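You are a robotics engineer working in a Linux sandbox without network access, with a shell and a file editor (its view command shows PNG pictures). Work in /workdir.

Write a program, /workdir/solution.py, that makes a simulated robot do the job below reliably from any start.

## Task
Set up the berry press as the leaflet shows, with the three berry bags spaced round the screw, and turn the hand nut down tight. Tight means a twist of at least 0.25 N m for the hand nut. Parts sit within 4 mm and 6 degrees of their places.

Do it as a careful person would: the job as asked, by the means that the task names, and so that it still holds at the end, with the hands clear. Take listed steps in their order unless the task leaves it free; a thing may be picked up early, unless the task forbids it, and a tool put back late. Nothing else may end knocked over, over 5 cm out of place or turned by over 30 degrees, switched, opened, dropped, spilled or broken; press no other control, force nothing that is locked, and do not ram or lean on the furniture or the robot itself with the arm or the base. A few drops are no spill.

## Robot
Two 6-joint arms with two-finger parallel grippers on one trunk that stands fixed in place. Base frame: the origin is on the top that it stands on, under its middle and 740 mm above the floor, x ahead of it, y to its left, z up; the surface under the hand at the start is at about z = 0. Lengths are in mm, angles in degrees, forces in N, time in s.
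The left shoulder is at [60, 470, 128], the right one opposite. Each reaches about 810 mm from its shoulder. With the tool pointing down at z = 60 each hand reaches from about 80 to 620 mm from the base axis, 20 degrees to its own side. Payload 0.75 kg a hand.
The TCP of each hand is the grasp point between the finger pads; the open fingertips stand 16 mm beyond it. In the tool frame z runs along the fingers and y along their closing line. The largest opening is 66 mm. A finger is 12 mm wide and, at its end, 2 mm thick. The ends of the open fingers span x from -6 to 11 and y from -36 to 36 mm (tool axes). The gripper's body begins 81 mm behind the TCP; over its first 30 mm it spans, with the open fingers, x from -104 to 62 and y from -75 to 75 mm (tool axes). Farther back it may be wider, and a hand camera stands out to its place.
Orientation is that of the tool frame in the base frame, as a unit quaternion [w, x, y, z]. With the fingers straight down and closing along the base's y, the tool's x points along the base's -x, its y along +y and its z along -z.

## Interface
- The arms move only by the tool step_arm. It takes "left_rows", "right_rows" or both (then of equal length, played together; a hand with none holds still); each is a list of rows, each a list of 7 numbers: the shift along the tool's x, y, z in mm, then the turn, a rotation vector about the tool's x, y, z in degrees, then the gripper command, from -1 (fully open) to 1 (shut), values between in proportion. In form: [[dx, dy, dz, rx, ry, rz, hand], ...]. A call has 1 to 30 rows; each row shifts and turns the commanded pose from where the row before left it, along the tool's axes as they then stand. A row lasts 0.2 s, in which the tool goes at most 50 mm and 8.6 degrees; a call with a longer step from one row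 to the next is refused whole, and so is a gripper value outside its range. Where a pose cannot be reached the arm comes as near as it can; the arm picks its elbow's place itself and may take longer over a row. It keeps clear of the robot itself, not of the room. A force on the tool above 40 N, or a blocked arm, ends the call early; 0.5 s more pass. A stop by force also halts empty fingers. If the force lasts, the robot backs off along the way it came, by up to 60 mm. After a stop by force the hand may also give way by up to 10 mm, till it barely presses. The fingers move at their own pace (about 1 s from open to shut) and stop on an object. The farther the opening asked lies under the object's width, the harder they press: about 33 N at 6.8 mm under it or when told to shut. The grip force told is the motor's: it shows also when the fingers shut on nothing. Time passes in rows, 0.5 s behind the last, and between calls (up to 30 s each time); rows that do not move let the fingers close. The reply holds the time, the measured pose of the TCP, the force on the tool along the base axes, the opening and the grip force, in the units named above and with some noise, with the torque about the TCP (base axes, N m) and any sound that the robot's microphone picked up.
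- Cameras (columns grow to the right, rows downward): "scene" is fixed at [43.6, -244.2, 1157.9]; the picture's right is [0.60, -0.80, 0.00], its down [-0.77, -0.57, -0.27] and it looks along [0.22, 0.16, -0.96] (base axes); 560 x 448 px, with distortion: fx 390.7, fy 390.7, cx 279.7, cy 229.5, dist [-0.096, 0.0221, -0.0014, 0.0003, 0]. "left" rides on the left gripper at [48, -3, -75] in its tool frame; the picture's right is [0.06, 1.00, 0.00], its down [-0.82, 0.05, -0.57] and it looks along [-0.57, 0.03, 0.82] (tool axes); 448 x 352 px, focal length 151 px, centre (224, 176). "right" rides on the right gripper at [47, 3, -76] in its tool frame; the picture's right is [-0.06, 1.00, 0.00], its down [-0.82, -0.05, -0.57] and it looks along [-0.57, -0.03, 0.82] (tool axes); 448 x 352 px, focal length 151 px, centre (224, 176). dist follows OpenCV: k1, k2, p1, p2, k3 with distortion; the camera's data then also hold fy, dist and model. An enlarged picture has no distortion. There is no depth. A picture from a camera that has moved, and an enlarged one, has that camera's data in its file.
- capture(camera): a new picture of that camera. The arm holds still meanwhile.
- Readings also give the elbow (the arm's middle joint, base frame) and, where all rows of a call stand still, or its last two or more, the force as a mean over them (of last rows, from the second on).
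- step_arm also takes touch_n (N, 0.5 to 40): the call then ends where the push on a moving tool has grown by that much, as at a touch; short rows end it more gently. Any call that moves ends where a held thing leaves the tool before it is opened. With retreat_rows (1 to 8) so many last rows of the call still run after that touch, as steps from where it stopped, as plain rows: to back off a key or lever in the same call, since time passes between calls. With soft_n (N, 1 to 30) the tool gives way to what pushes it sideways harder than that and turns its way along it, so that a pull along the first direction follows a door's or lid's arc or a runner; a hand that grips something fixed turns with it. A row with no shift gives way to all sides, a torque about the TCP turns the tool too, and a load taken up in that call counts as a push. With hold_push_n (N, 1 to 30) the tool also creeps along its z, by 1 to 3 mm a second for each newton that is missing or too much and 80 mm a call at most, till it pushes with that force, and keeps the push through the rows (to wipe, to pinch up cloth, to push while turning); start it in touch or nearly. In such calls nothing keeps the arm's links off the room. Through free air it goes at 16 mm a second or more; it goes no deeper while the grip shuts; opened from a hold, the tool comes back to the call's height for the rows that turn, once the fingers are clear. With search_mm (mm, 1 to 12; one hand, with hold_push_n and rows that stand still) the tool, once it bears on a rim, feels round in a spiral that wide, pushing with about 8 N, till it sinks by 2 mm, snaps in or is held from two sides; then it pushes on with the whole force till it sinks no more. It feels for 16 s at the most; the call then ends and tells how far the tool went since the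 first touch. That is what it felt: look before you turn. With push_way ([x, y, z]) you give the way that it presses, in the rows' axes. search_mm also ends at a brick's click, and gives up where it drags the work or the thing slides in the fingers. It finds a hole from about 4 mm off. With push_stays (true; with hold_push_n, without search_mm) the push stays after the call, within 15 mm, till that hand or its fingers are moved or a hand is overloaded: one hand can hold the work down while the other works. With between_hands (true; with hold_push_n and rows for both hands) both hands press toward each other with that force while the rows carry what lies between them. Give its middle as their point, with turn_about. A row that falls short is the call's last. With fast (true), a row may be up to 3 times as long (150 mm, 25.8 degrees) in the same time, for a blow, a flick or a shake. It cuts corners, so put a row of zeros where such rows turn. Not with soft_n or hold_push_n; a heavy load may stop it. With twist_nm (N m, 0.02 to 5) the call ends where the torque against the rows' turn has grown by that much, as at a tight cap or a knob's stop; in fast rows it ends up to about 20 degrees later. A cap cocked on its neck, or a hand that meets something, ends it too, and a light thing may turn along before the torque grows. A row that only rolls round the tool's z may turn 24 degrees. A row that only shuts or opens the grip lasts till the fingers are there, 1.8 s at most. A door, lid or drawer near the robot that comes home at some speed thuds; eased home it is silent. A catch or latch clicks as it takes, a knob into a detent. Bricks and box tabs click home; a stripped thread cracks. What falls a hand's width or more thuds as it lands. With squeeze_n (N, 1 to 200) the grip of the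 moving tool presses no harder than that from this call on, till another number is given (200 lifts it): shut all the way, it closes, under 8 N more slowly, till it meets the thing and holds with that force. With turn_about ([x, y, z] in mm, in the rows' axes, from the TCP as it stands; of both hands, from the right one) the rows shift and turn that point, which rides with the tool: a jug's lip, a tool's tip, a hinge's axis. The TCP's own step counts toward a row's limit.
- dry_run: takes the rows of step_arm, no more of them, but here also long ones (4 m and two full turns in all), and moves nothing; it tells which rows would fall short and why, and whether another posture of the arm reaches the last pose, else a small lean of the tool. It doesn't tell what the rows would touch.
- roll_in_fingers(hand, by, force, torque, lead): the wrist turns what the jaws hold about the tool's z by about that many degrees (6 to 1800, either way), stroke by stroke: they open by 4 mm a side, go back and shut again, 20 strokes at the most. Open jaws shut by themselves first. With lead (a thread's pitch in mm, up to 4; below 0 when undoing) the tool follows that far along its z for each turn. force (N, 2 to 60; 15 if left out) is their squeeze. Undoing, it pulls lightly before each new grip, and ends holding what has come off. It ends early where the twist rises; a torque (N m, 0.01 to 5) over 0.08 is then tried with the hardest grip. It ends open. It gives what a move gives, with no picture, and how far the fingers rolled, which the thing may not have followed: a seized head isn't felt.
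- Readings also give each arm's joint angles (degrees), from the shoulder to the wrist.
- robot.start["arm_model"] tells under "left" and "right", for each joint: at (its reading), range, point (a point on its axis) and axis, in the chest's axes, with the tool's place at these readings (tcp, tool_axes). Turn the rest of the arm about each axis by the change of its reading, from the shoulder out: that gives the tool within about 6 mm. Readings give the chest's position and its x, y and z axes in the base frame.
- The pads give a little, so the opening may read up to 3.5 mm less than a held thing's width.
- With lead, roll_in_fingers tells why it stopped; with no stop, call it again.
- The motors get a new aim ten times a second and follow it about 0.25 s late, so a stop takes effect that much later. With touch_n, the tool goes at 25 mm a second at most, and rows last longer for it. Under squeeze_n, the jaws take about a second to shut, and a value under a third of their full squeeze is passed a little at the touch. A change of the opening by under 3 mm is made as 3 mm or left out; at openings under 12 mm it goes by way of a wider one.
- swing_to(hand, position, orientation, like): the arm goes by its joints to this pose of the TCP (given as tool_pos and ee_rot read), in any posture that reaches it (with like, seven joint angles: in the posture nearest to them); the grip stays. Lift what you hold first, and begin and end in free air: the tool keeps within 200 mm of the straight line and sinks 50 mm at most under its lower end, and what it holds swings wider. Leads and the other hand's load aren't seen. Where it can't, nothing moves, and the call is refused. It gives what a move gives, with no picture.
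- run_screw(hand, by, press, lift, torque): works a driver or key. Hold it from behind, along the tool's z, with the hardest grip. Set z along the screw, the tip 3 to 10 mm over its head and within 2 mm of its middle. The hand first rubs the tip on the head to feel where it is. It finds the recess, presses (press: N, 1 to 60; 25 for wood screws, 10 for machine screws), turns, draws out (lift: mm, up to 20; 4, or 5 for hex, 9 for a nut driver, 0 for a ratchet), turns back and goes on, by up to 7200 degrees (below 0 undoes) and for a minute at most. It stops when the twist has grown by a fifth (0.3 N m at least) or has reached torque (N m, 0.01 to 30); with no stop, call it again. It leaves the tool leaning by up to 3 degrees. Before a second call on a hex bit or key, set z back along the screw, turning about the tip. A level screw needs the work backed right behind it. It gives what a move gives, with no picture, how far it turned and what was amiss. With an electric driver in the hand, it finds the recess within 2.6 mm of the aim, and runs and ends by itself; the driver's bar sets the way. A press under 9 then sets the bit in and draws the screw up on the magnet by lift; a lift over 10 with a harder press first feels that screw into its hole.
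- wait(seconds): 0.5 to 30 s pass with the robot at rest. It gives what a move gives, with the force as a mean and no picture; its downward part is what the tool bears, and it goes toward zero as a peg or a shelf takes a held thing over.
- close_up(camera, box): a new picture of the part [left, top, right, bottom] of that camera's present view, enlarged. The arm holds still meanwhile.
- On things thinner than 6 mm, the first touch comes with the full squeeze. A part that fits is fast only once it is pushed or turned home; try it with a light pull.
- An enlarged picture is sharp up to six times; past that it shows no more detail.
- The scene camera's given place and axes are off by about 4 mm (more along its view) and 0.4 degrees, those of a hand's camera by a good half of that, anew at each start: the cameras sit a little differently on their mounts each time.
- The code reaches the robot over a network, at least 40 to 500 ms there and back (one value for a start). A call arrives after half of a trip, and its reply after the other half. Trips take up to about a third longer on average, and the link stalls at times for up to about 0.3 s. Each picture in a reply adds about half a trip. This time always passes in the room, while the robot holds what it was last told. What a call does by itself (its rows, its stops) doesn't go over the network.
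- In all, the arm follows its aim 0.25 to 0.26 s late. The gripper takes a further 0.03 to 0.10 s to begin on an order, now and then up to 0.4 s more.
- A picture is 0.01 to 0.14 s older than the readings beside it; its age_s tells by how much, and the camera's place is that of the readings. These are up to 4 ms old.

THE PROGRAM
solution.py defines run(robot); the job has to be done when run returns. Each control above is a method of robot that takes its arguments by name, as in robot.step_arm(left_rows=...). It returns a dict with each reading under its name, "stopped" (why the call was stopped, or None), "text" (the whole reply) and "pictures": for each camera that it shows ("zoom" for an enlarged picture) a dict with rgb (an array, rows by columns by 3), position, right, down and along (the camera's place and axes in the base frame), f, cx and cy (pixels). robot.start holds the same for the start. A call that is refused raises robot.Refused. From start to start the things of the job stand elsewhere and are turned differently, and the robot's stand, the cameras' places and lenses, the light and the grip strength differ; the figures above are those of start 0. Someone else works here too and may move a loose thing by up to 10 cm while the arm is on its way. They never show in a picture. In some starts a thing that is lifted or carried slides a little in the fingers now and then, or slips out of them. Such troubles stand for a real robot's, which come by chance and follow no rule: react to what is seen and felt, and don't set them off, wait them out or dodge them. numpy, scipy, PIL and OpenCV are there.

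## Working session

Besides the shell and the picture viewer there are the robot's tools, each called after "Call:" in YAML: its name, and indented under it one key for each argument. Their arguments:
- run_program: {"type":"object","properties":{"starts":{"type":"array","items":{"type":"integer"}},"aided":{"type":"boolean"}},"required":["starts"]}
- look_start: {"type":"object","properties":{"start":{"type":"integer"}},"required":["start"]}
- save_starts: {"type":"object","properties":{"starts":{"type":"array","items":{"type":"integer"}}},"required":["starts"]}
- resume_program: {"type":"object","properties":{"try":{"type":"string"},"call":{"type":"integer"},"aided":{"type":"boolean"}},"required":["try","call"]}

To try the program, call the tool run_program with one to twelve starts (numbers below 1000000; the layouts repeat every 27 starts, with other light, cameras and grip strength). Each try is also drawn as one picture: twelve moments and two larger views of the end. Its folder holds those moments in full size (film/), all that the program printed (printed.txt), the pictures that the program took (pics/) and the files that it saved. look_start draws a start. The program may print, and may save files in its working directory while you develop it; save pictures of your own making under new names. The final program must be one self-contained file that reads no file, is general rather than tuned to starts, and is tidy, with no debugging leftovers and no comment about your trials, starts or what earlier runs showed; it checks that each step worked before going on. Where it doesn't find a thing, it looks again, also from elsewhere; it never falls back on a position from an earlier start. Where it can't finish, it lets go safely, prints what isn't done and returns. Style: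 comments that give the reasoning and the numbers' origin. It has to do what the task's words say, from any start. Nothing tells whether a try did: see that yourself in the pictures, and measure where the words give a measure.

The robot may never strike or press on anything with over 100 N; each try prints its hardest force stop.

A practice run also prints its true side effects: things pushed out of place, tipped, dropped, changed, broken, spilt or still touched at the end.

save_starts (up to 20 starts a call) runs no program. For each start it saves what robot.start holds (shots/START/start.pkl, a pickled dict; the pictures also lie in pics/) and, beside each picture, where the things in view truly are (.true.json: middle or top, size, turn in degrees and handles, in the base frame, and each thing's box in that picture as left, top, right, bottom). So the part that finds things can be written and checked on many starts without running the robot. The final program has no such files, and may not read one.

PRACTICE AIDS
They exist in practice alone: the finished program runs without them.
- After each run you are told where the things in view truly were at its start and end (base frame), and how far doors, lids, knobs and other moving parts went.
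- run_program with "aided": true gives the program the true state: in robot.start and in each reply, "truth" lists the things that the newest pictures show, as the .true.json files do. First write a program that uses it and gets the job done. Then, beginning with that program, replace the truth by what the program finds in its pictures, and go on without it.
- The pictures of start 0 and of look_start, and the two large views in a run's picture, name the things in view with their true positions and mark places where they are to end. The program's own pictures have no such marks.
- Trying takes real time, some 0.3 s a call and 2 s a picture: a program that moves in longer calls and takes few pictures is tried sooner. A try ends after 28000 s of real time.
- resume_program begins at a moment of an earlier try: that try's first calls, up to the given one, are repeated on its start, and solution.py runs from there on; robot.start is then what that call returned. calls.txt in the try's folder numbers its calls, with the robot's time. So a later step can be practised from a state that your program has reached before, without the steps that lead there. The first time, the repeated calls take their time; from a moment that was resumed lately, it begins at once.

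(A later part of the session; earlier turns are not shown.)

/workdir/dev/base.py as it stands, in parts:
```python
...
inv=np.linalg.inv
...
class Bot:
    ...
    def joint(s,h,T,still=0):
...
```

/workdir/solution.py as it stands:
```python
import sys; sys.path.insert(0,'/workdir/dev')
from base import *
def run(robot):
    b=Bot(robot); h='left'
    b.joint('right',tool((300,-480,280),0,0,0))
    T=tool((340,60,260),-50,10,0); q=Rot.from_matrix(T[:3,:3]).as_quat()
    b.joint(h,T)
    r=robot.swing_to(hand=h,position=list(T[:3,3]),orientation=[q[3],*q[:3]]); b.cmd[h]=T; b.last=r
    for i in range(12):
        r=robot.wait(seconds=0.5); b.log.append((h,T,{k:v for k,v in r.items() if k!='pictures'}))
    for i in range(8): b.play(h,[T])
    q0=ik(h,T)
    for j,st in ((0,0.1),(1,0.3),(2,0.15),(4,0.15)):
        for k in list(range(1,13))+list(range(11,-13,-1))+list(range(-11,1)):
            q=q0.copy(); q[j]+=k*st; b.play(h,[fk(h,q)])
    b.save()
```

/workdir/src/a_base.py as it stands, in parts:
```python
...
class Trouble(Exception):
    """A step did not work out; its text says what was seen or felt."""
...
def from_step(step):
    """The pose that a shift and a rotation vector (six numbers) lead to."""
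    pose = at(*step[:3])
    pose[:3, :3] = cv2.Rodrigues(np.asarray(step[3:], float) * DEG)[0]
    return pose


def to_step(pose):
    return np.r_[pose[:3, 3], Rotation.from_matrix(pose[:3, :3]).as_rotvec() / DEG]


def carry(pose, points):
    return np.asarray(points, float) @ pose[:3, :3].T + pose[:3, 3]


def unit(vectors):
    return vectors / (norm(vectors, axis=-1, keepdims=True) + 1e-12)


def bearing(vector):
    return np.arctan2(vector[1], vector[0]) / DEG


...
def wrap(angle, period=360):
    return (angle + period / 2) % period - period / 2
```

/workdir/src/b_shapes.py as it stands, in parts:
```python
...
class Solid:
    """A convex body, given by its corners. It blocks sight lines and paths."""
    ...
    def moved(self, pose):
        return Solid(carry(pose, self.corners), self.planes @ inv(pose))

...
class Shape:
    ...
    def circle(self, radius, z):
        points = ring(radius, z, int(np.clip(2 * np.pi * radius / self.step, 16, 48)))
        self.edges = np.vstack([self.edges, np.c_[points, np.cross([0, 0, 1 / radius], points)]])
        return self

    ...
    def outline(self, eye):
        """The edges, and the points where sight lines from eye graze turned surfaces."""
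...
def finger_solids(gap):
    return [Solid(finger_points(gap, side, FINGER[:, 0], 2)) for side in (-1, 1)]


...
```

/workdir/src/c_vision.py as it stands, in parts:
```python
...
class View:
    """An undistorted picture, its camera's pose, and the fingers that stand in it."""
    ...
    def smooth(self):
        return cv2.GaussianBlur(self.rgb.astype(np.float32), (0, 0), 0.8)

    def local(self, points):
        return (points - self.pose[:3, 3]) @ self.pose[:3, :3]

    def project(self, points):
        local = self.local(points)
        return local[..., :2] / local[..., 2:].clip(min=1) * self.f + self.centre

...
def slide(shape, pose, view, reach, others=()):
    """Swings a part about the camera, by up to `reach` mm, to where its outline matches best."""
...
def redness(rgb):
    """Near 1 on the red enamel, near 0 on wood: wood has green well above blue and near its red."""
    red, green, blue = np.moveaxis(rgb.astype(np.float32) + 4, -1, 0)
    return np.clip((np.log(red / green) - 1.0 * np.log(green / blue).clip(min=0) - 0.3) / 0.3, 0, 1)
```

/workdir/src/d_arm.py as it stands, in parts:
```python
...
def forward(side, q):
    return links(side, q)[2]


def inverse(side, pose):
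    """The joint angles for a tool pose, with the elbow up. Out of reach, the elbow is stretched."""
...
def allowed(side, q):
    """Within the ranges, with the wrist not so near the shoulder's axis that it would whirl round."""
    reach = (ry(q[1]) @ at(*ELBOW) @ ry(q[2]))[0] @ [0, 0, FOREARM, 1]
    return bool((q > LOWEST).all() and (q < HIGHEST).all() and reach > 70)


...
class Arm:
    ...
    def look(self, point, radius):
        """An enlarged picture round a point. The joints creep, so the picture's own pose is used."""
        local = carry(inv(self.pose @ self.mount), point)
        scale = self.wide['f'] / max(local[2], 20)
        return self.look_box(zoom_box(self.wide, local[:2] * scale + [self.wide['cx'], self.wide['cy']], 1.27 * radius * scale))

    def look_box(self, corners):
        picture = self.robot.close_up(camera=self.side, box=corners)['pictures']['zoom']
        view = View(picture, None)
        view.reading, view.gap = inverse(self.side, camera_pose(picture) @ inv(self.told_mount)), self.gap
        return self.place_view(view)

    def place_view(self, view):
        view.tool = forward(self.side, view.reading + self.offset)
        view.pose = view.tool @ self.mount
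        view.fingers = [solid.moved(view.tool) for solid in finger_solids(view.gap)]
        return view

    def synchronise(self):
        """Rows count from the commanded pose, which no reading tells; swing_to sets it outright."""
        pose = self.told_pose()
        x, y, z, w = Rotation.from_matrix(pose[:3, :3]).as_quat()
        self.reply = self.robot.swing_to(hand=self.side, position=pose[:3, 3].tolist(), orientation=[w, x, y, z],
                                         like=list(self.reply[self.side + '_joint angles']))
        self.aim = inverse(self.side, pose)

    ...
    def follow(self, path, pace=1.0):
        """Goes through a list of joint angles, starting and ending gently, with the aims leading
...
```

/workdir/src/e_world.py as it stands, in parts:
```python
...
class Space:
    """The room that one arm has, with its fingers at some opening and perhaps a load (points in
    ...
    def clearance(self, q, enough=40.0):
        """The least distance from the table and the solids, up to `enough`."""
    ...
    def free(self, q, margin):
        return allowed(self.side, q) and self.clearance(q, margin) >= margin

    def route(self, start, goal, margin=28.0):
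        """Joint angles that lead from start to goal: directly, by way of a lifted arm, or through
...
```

View /workdir/m1.png

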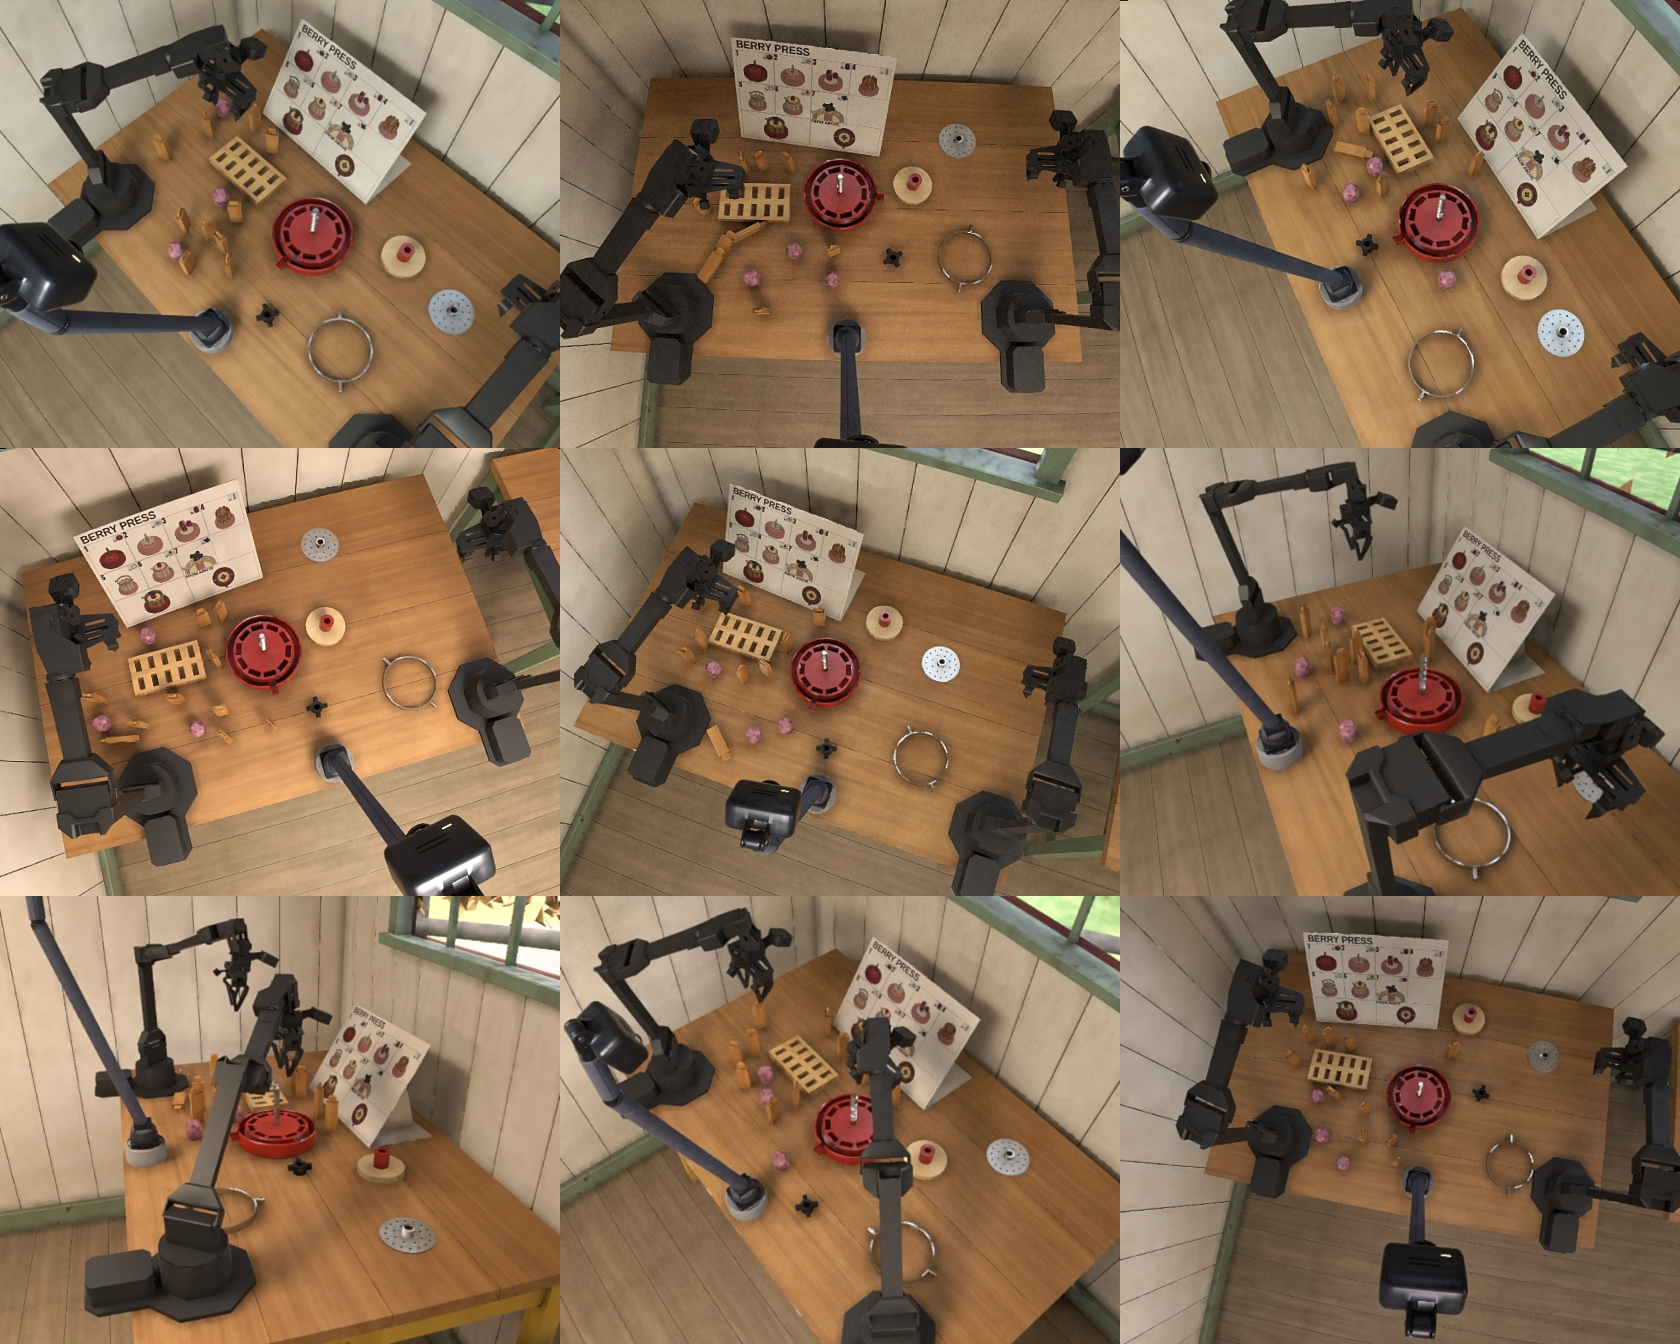

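```bash
cd /workdir; cat > src/f_calib.py <<'E'


# ---------------------------------------------------------------- calibration

# Until the table has been surveyed, the arms stay above the screw and before the leaflet.
UNSURVEYED = [Solid(box((130, 800), (-700, 700), (0, 175))), Solid(box((560, 800), (-400, 620), (0, 290)))]
PLATFORM = at(z=PAN_TOP)


def overlook(side, azimuth):
    """A posture high over the table in which the camera looks down, past the fingers."""
    return np.array([azimuth, -5, 78, 0, 60, 160 if side == 'left' else -160.0])


def sighting(arm, point, distance, azimuth, tilt, roll, off_axis=42):
    """The tool pose that has a point in view `off_axis` degrees from the fingers' direction."""
    ahead = arm.mount[:3, 3] + distance * np.array([-np.sin(off_axis * DEG), 0, np.cos(off_axis * DEG)])
    return at(*point) @ rz(azimuth) @ ry(180 - tilt) @ rz(roll) @ at(*-ahead)


class Calibration:
    """The readings are off by degrees, but nearly all of that is a fixed offset in each joint and
    in the camera's mount. The pan's sockets make a good target: each picture of them tells where
    the camera truly is, and from many the offsets and the pan's own place follow together."""

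    def __init__(self, arms):
        self.arms, self.sightings, self.pan = list(arms), [], None
        self.values = np.zeros(12 * len(self.arms) + 3)
        self.spread = np.r_[([3] * 6 + [2.5] * 3 + [0.3] * 3) * len(self.arms), 200, 200, 90]

    def add(self, arm, view, pan_pose):
        if self.pan is None:
            self.pan = self.first = at(*pan_pose[:2, 3]) @ rz(bearing(pan_pose[:, 0]))
        self.sightings.append((arm, view.reading, inv(view.pose) @ pan_pose @ PLATFORM))

    def _adopt(self, values):
        for arm, own in zip(self.arms, values[:-3].reshape(-1, 12)):
            arm.offset, arm.mount = own[:6], arm.told_mount @ from_step(own[6:])
        self.pan = self.first @ at(*values[-3:-1]) @ rz(values[-1])

    def misses(self):
        back = inv(self.pan @ PLATFORM)
        return np.array([to_step(back @ forward(arm.side, reading + arm.offset) @ arm.mount @ seen)
                         for arm, reading, seen in self.sightings])

    def solve(self):
        def residuals(values):
            self._adopt(values)
            misses = (self.misses() / [0.4, 0.4, 0.7, 0.2, 0.2, 0.15]).ravel()     # what a good fit leaves
            return np.r_[misses / (1 + (misses / 3) ** 2) ** 0.25, values / self.spread]
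        self.values = least_squares(residuals, self.values, x_scale=self.spread.clip(max=10), max_nfev=25, ftol=1e-4).x
        self._adopt(self.values)


def match_pan(view, guess, reach, yaws):
    """The pan's pose in one picture, tried from several yaws, and the share of its edges met."""
    best = guess, 0.0
    for yaw in yaws:
        pose = slide(SHAPES['pan'], guess @ rz(yaw), view, reach)
        for reaches in ((8, 5, 3), (3, 2, 1, 1)):
            pose, share, count = fit(SHAPES['pan'], pose, [view], [15] * 3 + [4] * 3, reaches)
        if count > 120 and share > best[1]:
            best = pose, share
        if best[1] > 0.8:
            break
    return best


def find_pan(arm):
    """The largest red patch is the pan; its sockets give the yaw but for tenths of a turn, and the
    spout, which one of them faces, the rest."""
    for azimuth in np.array([55, 35, 72]) * (-1 if arm.side == 'left' else 1):
        arm.follow(Space(arm.side, UNSURVEYED).route(arm.q, overlook(arm.side, azimuth)))
        wide = arm.look_box([0, 0, *arm.wide['rgb'].shape[1::-1]])
        red = cv2.morphologyEx(np.uint8(redness(wide.smooth()) > 0.5), cv2.MORPH_CLOSE, np.ones((7, 7)))
        count, _, stats, middles = cv2.connectedComponentsWithStats(red)
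        if count < 2:
            continue
        ray, eye = wide.ray(middles[1 + stats[1:, cv2.CC_STAT_AREA].argmax()]), wide.pose[:3, 3]
        middle = eye + ray * (PAN_TOP - eye[2]) / ray[2]
        view = arm.look(middle, 135)
        pose, share = match_pan(view, at(*middle[:2]), 30, range(0, 36, 4))
        if share > 0.6:
            spouts = [view.project(carry(pose @ rz(36 * k), box((110, 118), (-6, 0, 6), (35,)))) for k in range(10)]
            reds = [cv2.remap(redness(view.smooth()), np.float32([pixels]), None, cv2.INTER_LINEAR).mean() for pixels in spouts]
            return view, pose @ rz(36 * np.argmax(reds))
    raise Trouble('the pan was not found')


def calibration_postures(arm, pan, count):
    """Postures that show the pan and differ as much as they can in every joint."""
    space, random, found = Space(arm.side, UNSURVEYED), np.random.default_rng(1), []
    towards = bearing(pan[:3, 3] - SHOULDER[arm.side])
    for distance, azimuth, tilt, roll in random.uniform([210, -90, -15, -165], [360, 90, 60, 165], (1500, 4)):
        pose = sighting(arm, carry(pan, [0, 0, 60]), distance, towards + azimuth, tilt, roll)
        q = inverse(arm.side, pose)
        if unit(carry(pose, arm.mount[:3, 3]) - pan[:3, 3])[2] > 0.75 and q[4] > 25 and space.free(q, 35):
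            found.append(q)
    found = np.array(found)
    chosen = [arm.q]
    for _ in range(count):
        apart = norm((found[:, None] - chosen) / (found.std(0) + 5), axis=2).min(1)
        chosen.append(found[apart.argmax()])
    return sorted(chosen[1:], key=lambda q: q[5] * np.sign(-arm.q[5]))


def calibrate(calibration, arm):
    view, pose = find_pan(arm)
    if calibration.pan is not None:     # both arms must mean the same socket by the first
        pose = pose @ rz(36 * round(wrap(bearing(calibration.pan[:, 0]) - bearing(pose[:, 0])) / 36))
    calibration.add(arm, view, pose)
    calibration.solve()
    good = 0
    for q in calibration_postures(arm, calibration.pan, 10):
        try:
            path = Space(arm.side, UNSURVEYED).route(arm.q, q)
        except Trouble:
            continue
        arm.follow(path)
        view = arm.look(carry(calibration.pan, [0, 0, 60]), 125 if good > 1 else 145)
        pose, share = match_pan(view, calibration.pan, 12 if good > 2 else 45, (0, -4, 4))
        log('cal', arm.side, q, 'share %.2f' % share, to_step(inv(calibration.pan) @ pose)); keep('cal', view, pose)  #DBG
        if share > 0.65:
            calibration.add(arm, view, pose)
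            calibration.solve()
            good += 1
    if good < 5:
        raise Trouble(f'the {arm.side} camera saw the pan too seldom to calibrate its arm')
E
cat > dev/trailer.py <<'E'


# ---- development only
import pickle, time, os, sys
np.set_printoptions(precision=2, suppress=True, linewidth=200)
_ROBOT = [None]; _KEPT = []; _T0 = time.time()
class _Counting:
    def __init__(s, robot, calls=0): s._r = robot; s.calls = calls; s.t = 0; s.truth = robot.start.get('truth'); s.start = robot.start; s.Refused = robot.Refused
    def __getattr__(s, name):
        if name.startswith('_'): raise AttributeError(name)
        f = getattr(s._r, name)
        def g(**kw):
            r = f(**kw); s.calls += 1; s.t = r.get('time_s', s.t)
            if r.get('truth'): s.truth = r['truth']
            for k in r:
                if 'sound' in k or 'hear' in k or 'micro' in k: log('SOUND', k, r[k])
            return r
        return g
def log(*a):
    r = _ROBOT[0]; print('[%d %.0f %.0f]' % ((r.calls, r.t, time.time() - _T0) if r else (0, 0, 0)), *a, flush=True)
def view_data(v):
    return dict(jpg=cv2.imencode('.png', v.rgb)[1], **{k: x for k, x in v.__dict__.items() if k not in ('rgb', 'fingers')})
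def data_view(d):
    v = View.__new__(View); v.__dict__.update(d); v.rgb = cv2.imdecode(d['jpg'], 1); del v.jpg
    v.fingers = [s.moved(v.tool) for s in finger_solids(v.gap)] if 'tool' in d else []
    return v
def keep(tag, view, *extra):
    if _ROBOT[0] is None: return
    with open('kept.pkl', 'ab') as f: pickle.dump((tag, _ROBOT[0].calls, view_data(view) if isinstance(view, View) else view, extra), f)
def kept(run):
    out = []
    with open(run + '/kept.pkl', 'rb') as f:
        while True:
            try: t, c, v, e = pickle.load(f)
            except EOFError: return out
            out.append((t, c, data_view(v) if isinstance(v, dict) and 'jpg' in v else v, e))
def overlay(view, items, sc=1, others=()):
    im = cv2.resize(view.rgb, None, fx=sc, fy=sc, interpolation=cv2.INTER_CUBIC)
    for shape, pose in items:
        for p in view.outline(shape, pose, others)[1]:
            cv2.circle(im, tuple(int(x) for x in np.round((p + 0.5) * sc * 16 - 8)), 12 if sc < 2 else 16, (0, 255, 0), -1, cv2.LINE_AA, 4)
    return im
def sheet(ims, cols, name='/workdir/m1.png'):
    h = max(i.shape[0] for i in ims); w = max(i.shape[1] for i in ims); M = np.zeros((h * ((len(ims) + cols - 1) // cols), w * cols, 3), np.uint8)
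    for k, i in enumerate(ims): M[k // cols * h:k // cols * h + i.shape[0], k % cols * w:k % cols * w + i.shape[1]] = i
    cv2.imwrite(name, M[..., ::-1])
def label(im, text):
    im = np.ascontiguousarray(im); cv2.putText(im, text, (3, 13), 0, 0.45, (0, 0, 0), 3); cv2.putText(im, text, (3, 13), 0, 0.45, (255, 255, 0), 1); return im
E
cat > build.sh <<'E'
#!/bin/bash
# build.sh final | build.sh dev/exp.py
cd /workdir
if [ "$1" = final ]; then cat src/*.py | grep -v '#DBG' > solution.py
else cat src/*.py dev/trailer.py > dev/lib.py; cat dev/lib.py $1 > solution.py; fi
python3 -m py_compile solution.py && wc -l solution.py
E
chmod +x build.sh
cat > dev/x_survey.py <<'E'

def run(robot):
    robot = _ROBOT[0] = _Counting(robot)
    arms = [Arm(robot, s) for s in ('left', 'right')]
    for arm in arms:
        arm.synchronise(); arm.follow([PARKED])
    cal = Calibration(arms); views = []
    for arm in arms:
        calibrate(cal, arm)
        s = -1 if arm.side == 'left' else 1
        postures = [overlook(arm.side, s * a) for a in (72, 35, -5)] + [np.array([s * a, -35, 112, 0, 75, 0]) for a in (10, 60)]
        for k, q in enumerate(postures):
            arm.follow(Space(arm.side, UNSURVEYED).route(arm.q, q))
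            for y in (0, 110):
                for x in (10, 149, 288):
                    views.append((arm, k, arm.look_box([x, y, x + 150, y + 118])))
        arm.follow(Space(arm.side, UNSURVEYED).route(arm.q, PARKED))
    m = cal.misses(); log('rms', np.sqrt((m ** 2).mean(0)), cal.values, to_step(cal.pan))
    for arm, k, v in views: keep('survey', arm.place_view(v), arm.side, k)
    robot.capture(camera='scene')
    keep('end', None, cal.pan, robot.truth, robot.start.get('truth'))
E
./build.sh dev/x_survey.py; cd dev; python3 -c "
from lib import *
import time
for s in SHOULDER:
  for q in [PARKED,overlook(s,-55 if s=='left' else 55),overlook(s,-72 if s=='left' else 72),overlook(s,5),np.array([10,-35,112,0,75,0])]:
    t=time.time(); sp=Space(s,UNSURVEYED); print(forward(s,q)[:3,3],allowed(s,q),sp.clearance(q),abs(inverse(s,forward(s,q))-q).max(),len(sp.route(PARKED,q)),time.time()-t)
print({k:(len(v.edges),len(v.flanks),len(v.solids)) for k,v in SHAPES.items()})
"
```

```text
842 solution.py
[211.38 470.   323.47] True 40.0 1.4210854715202004e-14 1 0.004509449005126953
[327.36  88.18 383.56] True 40.0 2.1316282072803006e-14 1 0.01615118980407715
[204.04  26.69 383.56] True 40.0 7.105427357601002e-15 1 0.019260168075561523
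[524.35 510.62 383.56] True 40.0 2.842170943040401e-14 1 0.014496803283691406
[318.78 515.63 299.06] True 40.0 2.7306362267680578e-14 1 0.00819253921508789
[ 211.38 -470.    323.47] True 40.0 1.4210854715202004e-14 1 0.005626678466796875
[327.36 -88.18 383.56] True 40.0 2.1316282072803006e-14 1 0.01650094985961914
[204.04 -26.69 383.56] True 40.0 7.105427357601002e-15 1 0.01828622817993164
[ 524.35 -429.38  383.56] True 40.0 2.842170943040401e-14 1 0.013195037841796875
[ 318.78 -424.37  299.06] True 40.0 1.4210854715202004e-14 1 0.0073320865631103516
{'pan': (320, 0, 4), 'stave': (162, 0, 2), 'hoop': (248, 0, 22), 'nut': (239, 8, 5), 'plate': (80, 3, 2), 'ram': (156, 10, 2), 'bag': (0, 16, 1)}
```

Call:
run_program:
  starts: [2,12]
  aided: true

```text
start 2: the program ran to its end; ended at 164 s after 125 calls; force stops 0; side effects: none; picture: runs/011_start2/film.png
truly, at the start (base frame, mm): press pan middle [394.0, 17.0, 85.0], turned -3.0 degrees; drain plate middle [584.0, -324.0, 10.0], turned 3.0 degrees; berry bag middle [155.0, 42.0, 25.0], turned -38.0 degrees; berry bag middle [153.0, 261.0, 25.0], turned 106.0 degrees; berry bag middle [229.0, 149.0, 25.0], turned 20.0 degrees; stave middle [186.0, 374.0, 23.0], turned -35.0 degrees; stave middle [477.0, 301.0, 54.0], turned -76.0 degrees; stave middle [285.0, 279.0, 17.0], turned 29.0 degrees; stave middle [424.0, 421.0, 54.0], turned -164.0 degrees; stave middle [481.0, 253.0, 54.0], turned -140.0 degrees; stave middle [482.0, 177.0, 54.0], turned -43.0 degrees; stave middle [235.0, 349.0, 27.0], turned 143.0 degrees; stave middle [344.0, 409.0, 54.0], turned -115.0 degrees; stave middle [64.0, 223.0, 54.0], turned -176.0 degrees; stave middle [230.0, 42.0, 54.0], turned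 -157.0 degrees; hoop middle [224.0, -327.0, 8.0], turned 166.0 degrees
truly, at the end (base frame, mm): press pan middle [394.0, 17.0, 85.0], turned -3.0 degrees; drain plate middle [584.0, -324.0, 10.0], turned 3.0 degrees; berry bag middle [155.0, 42.0, 25.0], turned -38.0 degrees; berry bag middle [153.0, 261.0, 25.0], turned 106.0 degrees; berry bag middle [229.0, 149.0, 25.0], turned 20.0 degrees; stave middle [186.0, 374.0, 23.0], turned -35.0 degrees; stave middle [477.0, 301.0, 54.0], turned -76.0 degrees; stave middle [285.0, 279.0, 17.0], turned 29.0 degrees; stave middle [424.0, 421.0, 54.0], turned -164.0 degrees; stave middle [481.0, 253.0, 54.0], turned -140.0 degrees; stave middle [482.0, 177.0, 54.0], turned -43.0 degrees; stave middle [235.0, 349.0, 27.0], turned 143.0 degrees; stave middle [344.0, 409.0, 54.0], turned -115.0 degrees; stave middle [64.0, 223.0, 54.0], turned -176.0 degrees; stave middle [230.0, 42.0, 54.0], turned -157.0 degrees; hoop middle [224.0, -327.0, 8.0], turned 166.0 degrees
51 154.95] share 0.90 [-3.67  0.42  0.63 -0.33 -0.14  0.41]
[11 20 17] cal left [-40.3   25.91  47.14   7.8   89.05 107.55] share 0.89 [ 2.58 -1.44  1.09  0.01  0.01 -0.15]
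[13 24 20] cal left [-68.2   -6.44 106.37  55.98  60.11  57.86] share 0.89 [-0.61 -0.3   0.35 -0.13  0.09  0.  ]
[15 27 23] cal left [-73.25   9.95  78.16  37.59 100.86  21.91] share 0.90 [-0.25  0.63  0.32 -0.04 -0.05 -0.02]
[17 31 26] cal left [-60.1   -4.55  94.75  -9.2   79.16 -42.37] share 0.90 [-0.1   0.2   0.13 -0.01 -0.05  0.01]
[19 34 29] cal left [-42.61 -10.31 110.19 -50.47  55.38 -57.42] share 0.89 [ 0.19 -0.27  0.22 -0.04  0.02 -0.01]
[21 38 32] cal left [-68.89  32.52  41.08  -1.35 111.22 -69.86] share 0.89 [-0.04 -0.23  0.01 -0.04 -0.09 -0.01]
[23 42 36] cal left [-30.15   7.85  82.67 -56.8   82.13 -72.27] share 0.86 [ 0.36 -0.18 -0.28 -0.03  0.09 -0.03]
[25 45 39] cal left [ -57.54    1.18   99.77   -1.51   25.42 -160.62] share 0.90 [-0.01 -0.08  0.02 -0.03  0.03  0.01]
[27 48 41] cal left [ -40.26   24.85   47.65  -25.41   72.46 -160.69] share 0.90 [ 0.09  0.03 -0.3   0.18  0.06 -0.02]
[69 97 82] cal right [  35.91    9.01   84.19   23.58   40.4  -161.08] share 0.91 [-0.79  0.4   0.23  0.3   0.11  0.1 ]
[71 100 85] cal right [  43.44   28.9    41.51   -0.59   75.29 -134.92] share 0.91 [-0.51  0.18  0.32  0.1   0.11 -0.04]
[73 102 87] cal right [ 64.53  37.51  37.08 -37.03  89.06 -99.28] share 0.88 [-0.18 -0.23  0.17 -0.03  0.11 -0.09]
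[75 105 90] cal right [ 76.43  18.4   67.22 -56.01  82.87 -77.71] share 0.90 [ 0.01  0.62  0.02 -0.08 -0.02 -0.05]
[77 107 93] cal right [ 64.99  -0.79  98.88 -49.15  55.52 -60.12] share 0.90 [-0.55  0.05  0.23  0.04 -0.02  0.01]
[79 111 97] cal right [57.6  11.09 73.02 -7.18 95.55 -9.01] share 0.92 [-0.52  0.1   0.45  0.11 -0.14 -0.1 ]
[81 115 100] cal right [ 37.09  18.94  65.84  38.16 102.65  25.12] share 0.90 [-0.09  0.16  0.4   0.06 -0.18 -0.09]
[83 118 103] cal right [42.76  1.07 98.38 55.42 58.74 59.63] share 0.90 [ 0.29  0.18  0.17 -0.02 -0.19 -0.07]
[85 122 106] cal right [ 72.18  41.15  25.21  -0.32 114.95  68.98] share 0.89 [-0.01  0.31  0.36 -0.07 -0.06 -0.04]
[87 126 110] cal right [ 70.07  17.73  71.69  -7.12  50.42 142.17] share 0.91 [ 0.09 -0.02  0.31 -0.13 -0.07 -0.04]
[124 163 145] rms [0.14 0.15 0.16 0.07 0.08 0.03] [-0.02  0.    0.08  0.3  -0.11 -0.53  1.25 -1.66 -4.18 -0.06  0.18  0.1   0.04  0.04 -0.05 -0.34  0.01  0.63 -0.99 -1.27 -2.6   0.12  0.17  0.14  1.26  0.2   0.26] [395.44  27.11   0.    -0.    -0.   -92.61]

start 12: the program ran to its end; ended at 196 s after 125 calls; force stops 0; side effects: none; picture: runs/011_start12/film.png
truly, at the start (base frame, mm): press pan middle [330.0, 100.0, 85.0], turned -90.0 degrees; drain plate middle [626.0, -150.0, 10.0], turned -173.0 degrees; berry bag middle [473.0, 402.0, 25.0], turned -11.0 degrees; berry bag middle [265.0, 574.0, 25.0], turned 58.0 degrees; berry bag middle [182.0, 325.0, 25.0], turned -131.0 degrees; stave middle [473.0, 237.0, 54.0], turned 10.0 degrees; stave middle [331.0, 571.0, 54.0], turned 161.0 degrees; stave middle [210.0, 249.0, 54.0], turned 0.0 degrees; stave middle [231.0, 469.0, 54.0], turned 155.0 degrees; stave middle [140.0, 256.0, 54.0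], turned 123.0 degrees; stave middle [271.0, 358.0, 54.0], turned 166.0 degrees; stave middle [139.0, 134.0, 54.0], turned 119.0 degrees; stave middle [353.0, 235.0, 54.0], turned -64.0 degrees; stave middle [209.0, 534.0, 17.0], turned -10.0 degrees; stave middle [478.0, 186.0, 54.0], turned 47.0 degrees; hoop middle [152.0, -269.0, 8.0], turned 31.0 degrees
truly, at the end (base frame, mm): press pan middle [330.0, 100.0, 85.0], turned -90.0 degrees; drain plate middle [626.0, -150.0, 10.0], turned -173.0 degrees; berry bag middle [473.0, 402.0, 25.0], turned -11.0 degrees; berry bag middle [265.0, 574.0, 25.0], turned 58.0 degrees; berry bag middle [182.0, 325.0, 25.0], turned -131.0 degrees; stave middle [473.0, 237.0, 54.0], turned 10.0 degrees; stave middle [331.0, 571.0, 54.0], turned 161.0 degrees; stave middle [210.0, 249.0, 54.0], turned 0.0 degrees; stave middle [231.0, 469.0, 54.0], turned 155.0 degrees; stave middle [140.0, 256.0, 54.0], turned 123.0 degrees; stave middle [271.0, 358.0, 54.0], turned 166.0 degrees; stave middle [139.0, 134.0, 54.0], turned 119.0 degrees; stave middle [353.0, 235.0, 54.0], turned -64.0 degrees; stave middle [209.0, 534.0, 17.0], turned -10.0 degrees; stave middle [478.0, 186.0, 54.0], turned 47.0 degrees; hoop middle [152.0, -269.0, 8.0], turned 31.0 degrees
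 [ 1.34 -2.44 -1.36  0.51 -1.22  0.45]
[11 22 17] cal left [-30.04  19.27  62.52  -0.64  97.65  99.62] share 0.94 [-0.23  0.93  1.68 -0.18 -0.18 -0.07]
[13 26 20] cal left [-83.73   8.8   85.94  55.98 101.48  55.56] share 0.88 [ 0.51 -0.97 -0.64  0.02 -0.16  0.2 ]
[15 29 23] cal left [-74.46 -23.17 122.12  56.28  65.59  55.05] share 0.87 [-0.07  0.17  0.    0.17 -0.13  0.08]
[17 35 27] cal left [-63.   -21.63 111.25  -8.68  79.31 -45.15] share 0.89 [ 0.88 -0.19  0.22 -0.05 -0.45 -0.03]
[19 38 30] cal left [-34.37  -2.59  87.38 -40.43  99.62 -51.74] share 0.88 [ 0.02  0.37  0.09 -0.01 -0.29 -0.07]
[21 42 33] cal left [-82.82   7.49  80.42   8.43 104.12 -64.09] share 0.91 [ 0.37  0.09  0.49  0.07 -0.22  0.  ]
[23 49 39] cal left [ -14.25    6.27   92.63  -55.2    64.57 -151.06] share 0.90 [ 0.09  0.09  0.03  0.11  0.1  -0.03]
[25 52 42] cal left [ -42.13   42.93   26.39  -27.28  100.75 -157.04] share 0.93 [-0.25 -0.19 -0.17  0.19  0.06 -0.03]
[27 56 45] cal left [ -32.24  -19.08  110.82  -33.45   39.77 -162.77] share 0.88 [ 0.19  0.19 -0.04 -0.04 -0.11 -0.03]
[69 115 91] cal right [  45.25   16.5    74.     20.8    42.3  -157.31] share 0.90 [-0.6   0.54 -2.84 -0.19  0.25  0.06]
[71 118 94] cal right [  57.32   42.53   28.13   -4.74   74.94 -136.25] share 0.90 [ 2.15  2.08 -3.3  -0.02  0.01  0.18]
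[73 122 97] cal right [  61.44   25.29   63.61  -14.9    49.01 -128.19] share 0.88 [-0.08  0.07  0.3  -0.11  0.02  0.06]
[75 125 99] cal right [ 82.6   27.15  53.77 -55.28  84.22 -82.52] share 0.90 [-1.83 -0.51  0.4  -0.21 -0.09  0.12]
[77 128 102] cal right [ 71.91   6.39  90.31 -48.17  55.81 -62.05] share 0.90 [-0.05  0.24  0.67 -0.06 -0.24  0.08]
[79 133 107] cal right [ 65.97  34.91  33.04   6.68 115.86  24.38] share 0.91 [-0.02  2.03 -0.51 -0.23 -0.17  0.07]
[81 137 110] cal right [ 46.6   29.43  48.83  39.32 106.65  30.73] share 0.90 [ 0.17  0.2   0.34 -0.2  -0.19  0.03]
[83 140 112] cal right [76.83 20.17 61.64  4.2  84.9  65.97] share 0.90 [-0.09 -0.03  0.37 -0.35 -0.1   0.04]
[85 144 116] cal right [ 61.2   13.06  84.41  37.4   36.19 106.08] share 0.91 [-0.49 -0.21  0.27 -0.13 -0.14 -0.01]
[87 148 120] cal right [ 67.3   42.77  24.46   7.71  75.42 144.87] share 0.92 [ 0.15  0.27 -0.76 -0.2  -0.02  0.06]
[124 194 156] rms [0.23 0.23 0.37 0.18 0.16 0.06] [-0.87  0.07  0.12  1.65 -0.47 -0.35 -0.48 -1.57 -2.82 -0.1  -0.08 -0.05  1.07  0.06  0.09 -2.64 -0.46  1.54 -2.95 -1.28 -2.38  0.    0.02  0.08 -8.72 -1.98 -0.06] [338.27  99.44   0.     0.     0.   179.97]
```

```bash
cd /workdir; python3 - <<'E'
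import re
s=open('dev/trailer.py').read()
s=s.replace("*a, flush=True)","*a, flush=True, file=open('log.txt', 'a') if r else sys.stdout)")
open('dev/trailer.py','w').write(s)
E
./build.sh dev/x_survey.py; cd dev; du -sh ../runs/011_start2; df -h /workdir | tail -1; python3 -c "
from lib import *
K=kept('../runs/011_start2'); V=[k[2] for k in K if k[0]=='survey']
sheet([cv2.resize(v.rgb,None,fx=0.62,fy=0.62,interpolation=cv2.INTER_AREA) for i in (0,1) for r in (0,1) for k in (0,1,2,3,4)[2*i:2*i+2] for v in V[6*k+3*r:6*k+3*r+3]]+[cv2.resize(v.rgb,None,fx=0.62,fy=0.62,interpolation=cv2.INTER_AREA) for r in (0,1) for k in (4,6) for v in V[6*k+3*r:6*k+3*r+3]],6)
"
```

```text
842 solution.py
39M	../runs/011_start2
/dev/vda        252G  1.9G   80G   3% /
```

View /workdir/m1.png

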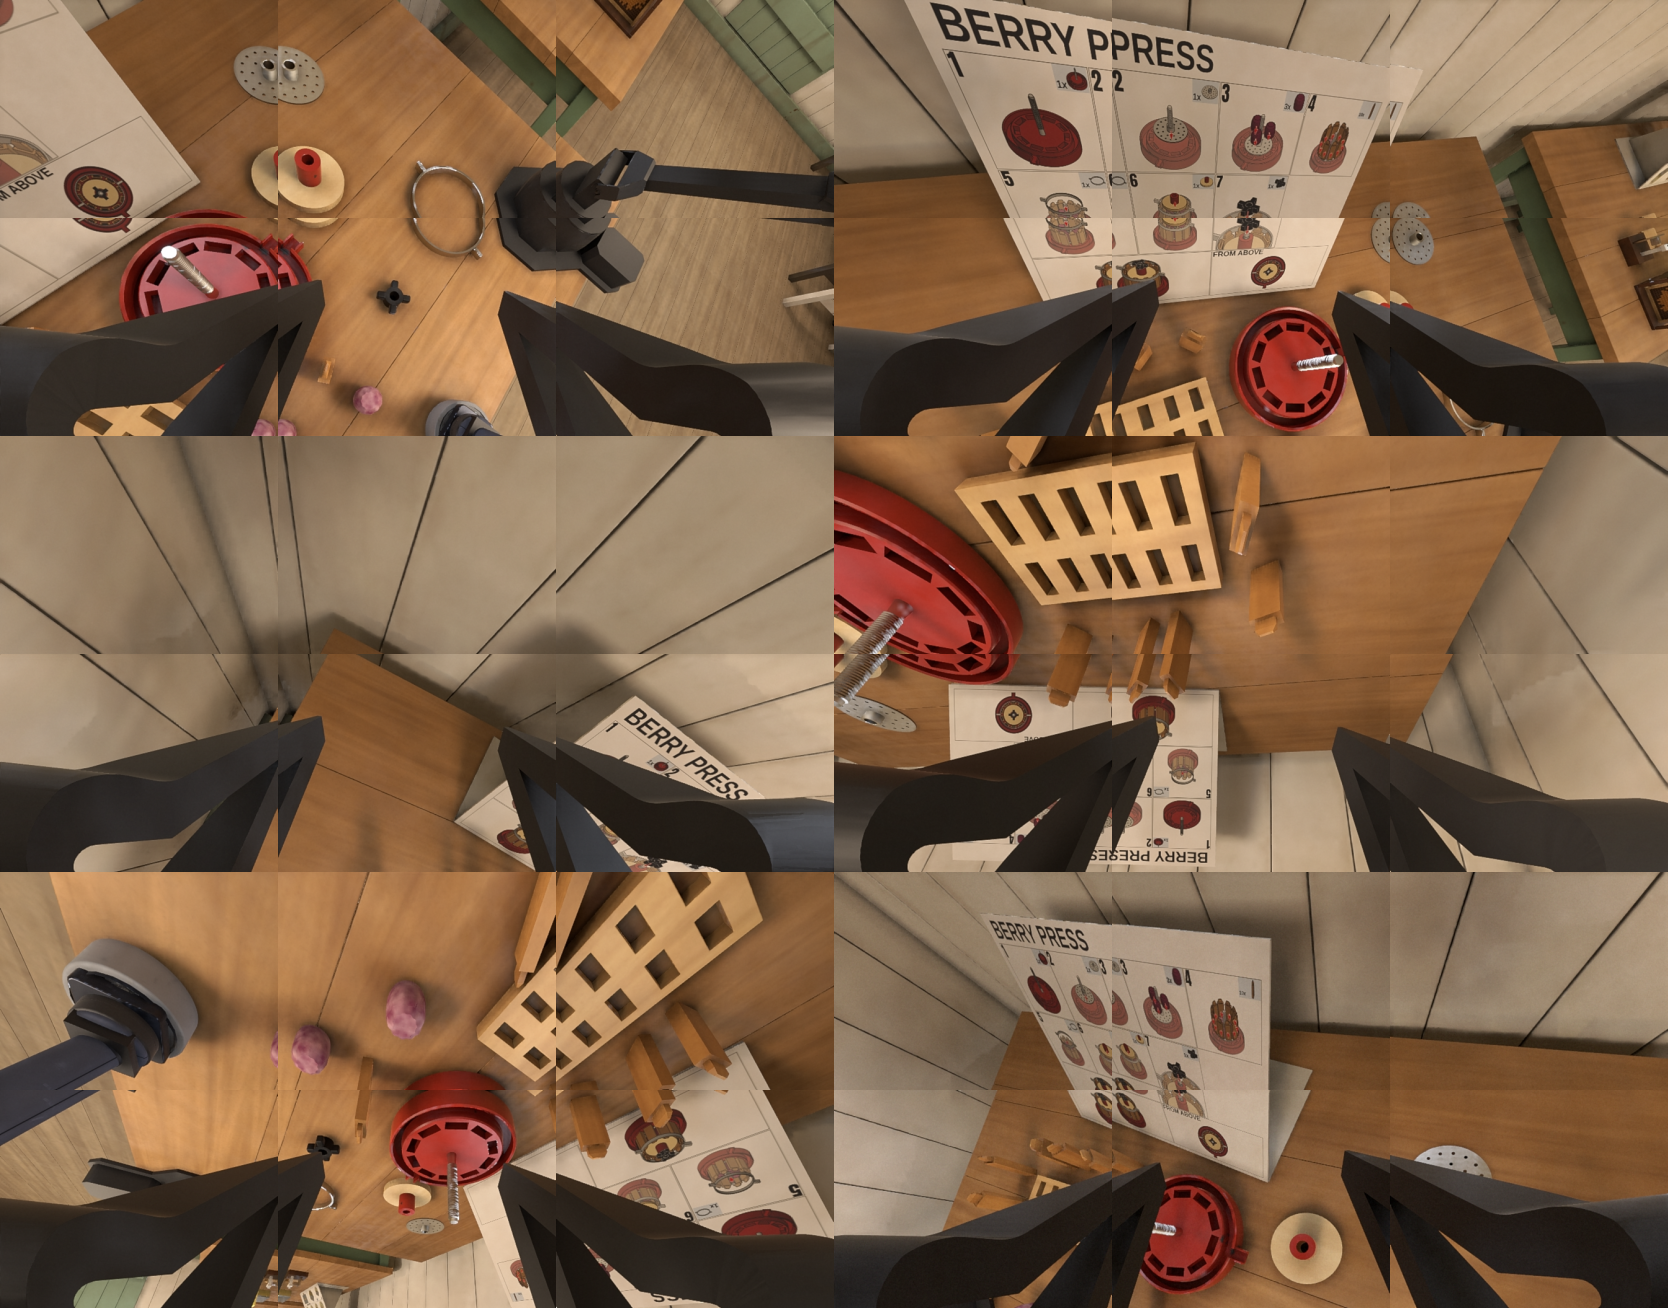

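```bash
cd /workdir; python3 - <<'E'
s=open('src/f_calib.py').read()
a=s.index('def overlook'); b=s.index('class Calibration')
s=s[:a]+'''# Shoulder, elbow and wrist angles from which a hand's camera overlooks the table from about 400 mm
# up: near its own base, farther out, and farther out with the camera turned to look back.
OVERLOOKS = {'near': (-25, 92, 0, 112, 0), 'far': (-10, 85, 0, 87, 0), 'back': (12, 56, 0, 110, 160)}


def overlook(side, kind, inward):
    """Such a posture, swung by `inward` degrees from straight ahead toward the other arm."""
    return np.r_[inward if side == 'right' else -inward, OVERLOOKS[kind]].astype(float)


def sighting(arm, point, distance, azimuth, tilt, roll, off_axis):
    """The tool pose that has a point in view `off_axis` degrees from the fingers' direction. Up to
    25 degrees the view is free; beyond that it is the wedge between the fingers."""
    ahead = arm.mount[:3, 3] + distance * np.array([-np.sin(off_axis * DEG), 0, np.cos(off_axis * DEG)])
    return at(*point) @ rz(azimuth) @ ry(180 - tilt) @ rz(roll) @ at(*-ahead)


'''+s[b:]
s=s.replace("""    for azimuth in np.array([55, 35, 72]) * (-1 if arm.side == 'left' else 1):
        arm.follow(Space(arm.side, UNSURVEYED).route(arm.q, overlook(arm.side, azimuth)))""","""    for kind, inward in (('far', 57), ('far', 42), ('back', 70)):
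        arm.follow(Space(arm.side, UNSURVEYED).route(arm.q, overlook(arm.side, kind, inward)))""")
s=s.replace("towards + azimuth, tilt, roll)","towards + azimuth, tilt, roll, 24)")
open('src/f_calib.py','w').write(s)
s=open('dev/x_survey.py').read()
a=s.index("        s = -1 if"); b=s.index("        arm.follow(Space(arm.side, UNSURVEYED).route(arm.q, PARKED))")
s=s[:a]+'''        for k, (kind, inward) in enumerate(TOUR):
            arm.follow(Space(arm.side, UNSURVEYED).route(arm.q, overlook(arm.side, kind, inward)))
            for x in (20, 129, 238):
                views.append((arm, k, arm.look_box([x, 0, x + 190, 149])))
'''+s[b:]
s="\nTOUR = [('back', 58), ('back', 18), ('far', 0), ('far', 36), ('far', 72), ('near', 85), ('near', 42), ('near', -3)]\n"+s
open('dev/x_survey.py','w').write(s)
E
./build.sh dev/x_survey.py; cd dev; python3 -c "
from lib import *
TOUR = [('back', 58), ('back', 18), ('far', 0), ('far', 36), ('far', 72), ('near', 85), ('near', 42), ('near', -3)]
class R: start=pickle.load(open('../shots/0/start.pkl','rb'))
X,Y=np.meshgrid(np.arange(750,-51,-50),np.arange(650,-651,-50),indexing='ij')
for z in (0,100):
  N=np.zeros(X.size,int)
  for s in SHOULDER:
    arm=Arm(R,s)
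    for kind,inw in TOUR:
        q=overlook(s,kind,inw); assert Space(s,UNSURVEYED).free(q,35),(s,kind,inw)
        v=View(arm.wide,forward(s,q)@arm.mount); P=np.c_[X.ravel(),Y.ravel(),np.full(X.size,z)]; u=v.project(P)
        N+=(u[:,0]>20)&(u[:,0]<428)&(u[:,1]>0)&(u[:,1]<149)&(v.local(P)[:,2]>0)
  print(N.reshape(X.shape))
print(len(calibration_postures(arm,at(390,100),10)))
"
```

```text
847 solution.py
[[ 0  1  1  1  1  1  0  0  0  1  1  1  0  0  0  1  1  1  1  1  1  1  1  2  2  2  1]
 [ 0  1  1  2  2  2  2  2  1  2  3  3  3  2  3  3  4  3  2  3  3  2  3  3  2  2  1]
 [ 2  1  2  2  2  2  2  2  3  3  2  3  3  2  3  4  3  4  4  3  3  3  3  3  3  2  3]
 [ 2  2  2  2  2  3  3  4  4  5  4  3  4  5  5  3  4  5  4  5  3  3  3  3  3  3  3]
 [ 3  3  4  3  4  4  5  5  6  5  4  4  4  5  5  4  4  5  5  5  4  3  3  3  4  3  3]
 [ 3  4  5  5  5  5  5  5  6  6  4  4  4  5  5  5  5  6  6  5  4  3  4  4  4  3  2]
 [ 3  3  4  4  5  6  5  5  6  7  6  7  7  7  8  8  7  7  6  5  4  5  4  3  3  2  2]
 [ 4  4  4  5  6  7  7  6  7  7  7  6  8  9  9  7  8  9  7  5  6  6  5  3  3  3  3]
 [ 3  3  3  3  5  5  5  6  6  7  7  7  7 10  7  7  7  7  6  5  4  4  3  2  2  2  2]
 [ 3  3  2  2  2  3  5  5  6  7  6  6  6  8  8  8  7  8  7  5  5  3  2  2  2  2  2]
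 [ 1  2  2  2  2  4  4  5  5  6  7  6  6  7  8  8  9  7  5  4  4  4  2  2  2  2  1]
 [ 1  1  1  2  3  4  4  4  4  5  7  7  6  7  7  9  9  7  5  4  4  4  2  2  2  1  1]
 [ 1  1  1  1  2  3  3  3  3  3  6  5  6  7  7  7  6  5  4  3  3  3  2  1  1  1  1]
 [ 1  0  0  0  0  2  2  2  2  3  3  3  6  7  7  5  5  5  3  2  2  2  0  0  0  0  1]
 [ 0  0  0  0  0  1  2  2  2  3  3  5  5  6  6  6  5  4  3  2  2  1  0  0  0  0  0]
 [ 0  0  0  0  0  1  1  1  2  3  4  6  5  5  6  7  6  4  3  2  1  1  0  0  0  0  0]
 [ 0  0  0  0  0  0  1  1  2  4  4  5  5  5  5  5  6  5  3  1  1  0  0  0  0  0  0]]
[[0 0 1 0 0 0 0 0 0 0 0 0 0 0 0 0 0 0 0 0 0 0 0 0 1 0 0]
 [0 0 1 1 0 0 0 0 0 0 0 0 0 0 0 0 0 0 0 0 0 0 0 2 1 0 0]
 [0 0 0 1 1 1 0 0 0 0 1 0 0 0 0 0 1 0 1 1 0 1 2 2 1 1 1]
 [0 1 1 2 2 2 2 2 1 1 2 3 1 1 1 2 3 2 2 2 3 3 3 3 2 2 1]
 [1 3 2 3 3 3 3 3 3 2 3 3 1 0 1 3 3 2 3 3 3 3 3 3 2 3 1]
 [2 3 3 3 3 3 4 4 5 4 4 3 1 1 1 3 4 5 5 3 3 3 3 3 3 2 1]
 [2 3 3 4 4 4 4 5 5 5 5 3 2 1 3 3 5 5 5 4 3 3 3 2 2 2 1]
 [2 3 3 3 4 5 5 5 6 6 5 5 4 3 6 5 5 6 5 4 4 4 2 2 2 2 1]
 [2 3 3 3 2 3 5 4 5 5 4 5 4 4 5 6 5 6 5 4 5 3 2 2 2 2 1]
 [1 2 2 2 2 3 3 4 4 5 5 4 4 6 6 5 6 6 4 3 3 3 2 2 2 2 1]
 [1 1 2 2 2 3 3 3 4 5 5 4 4 6 6 6 6 6 4 3 3 3 2 2 2 1 1]
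 [1 1 1 2 2 3 3 3 3 3 3 4 5 6 7 5 4 3 3 3 3 3 2 2 1 1 1]
 [1 1 1 1 1 1 2 2 2 2 2 2 3 4 5 4 4 2 2 2 2 2 2 1 1 1 1]
 [0 0 0 0 0 0 2 2 2 2 2 3 4 4 5 5 4 2 2 2 2 0 0 0 0 0 0]
 [0 0 0 0 0 0 1 2 2 2 1 3 4 5 4 5 2 2 2 2 1 0 0 0 0 0 0]
 [0 0 0 0 0 0 1 1 2 2 2 4 4 5 5 4 3 2 2 1 1 0 0 0 0 0 0]
 [0 0 0 0 0 0 1 1 1 1 3 1 2 2 3 2 3 2 1 1 1 0 0 0 0 0 0]]
10
```

```bash
cd /workdir; sed -i "s/'near': (-25, 92, 0, 112, 0), 'far': (-10, 85, 0, 87, 0)/'near': (-20, 86, 0, 117, 0), 'far': (-14, 88, 0, 88, 0)/" src/f_calib.py; python3 - <<'E'
s=open('dev/x_survey.py').read()
s=s.replace("""            for x in (20, 129, 238):
                views.append((arm, k, arm.look_box([x, 0, x + 190, 149])))""","""            for x, y in ((38, 0), (220, 0), (129, 95)):
                views.append((arm, k, arm.look_box([x, y, x + 190, y + 149])))""")
open('dev/x_survey.py','w').write(s)
E
./build.sh dev/x_survey.py
```

```text
847 solution.py
```

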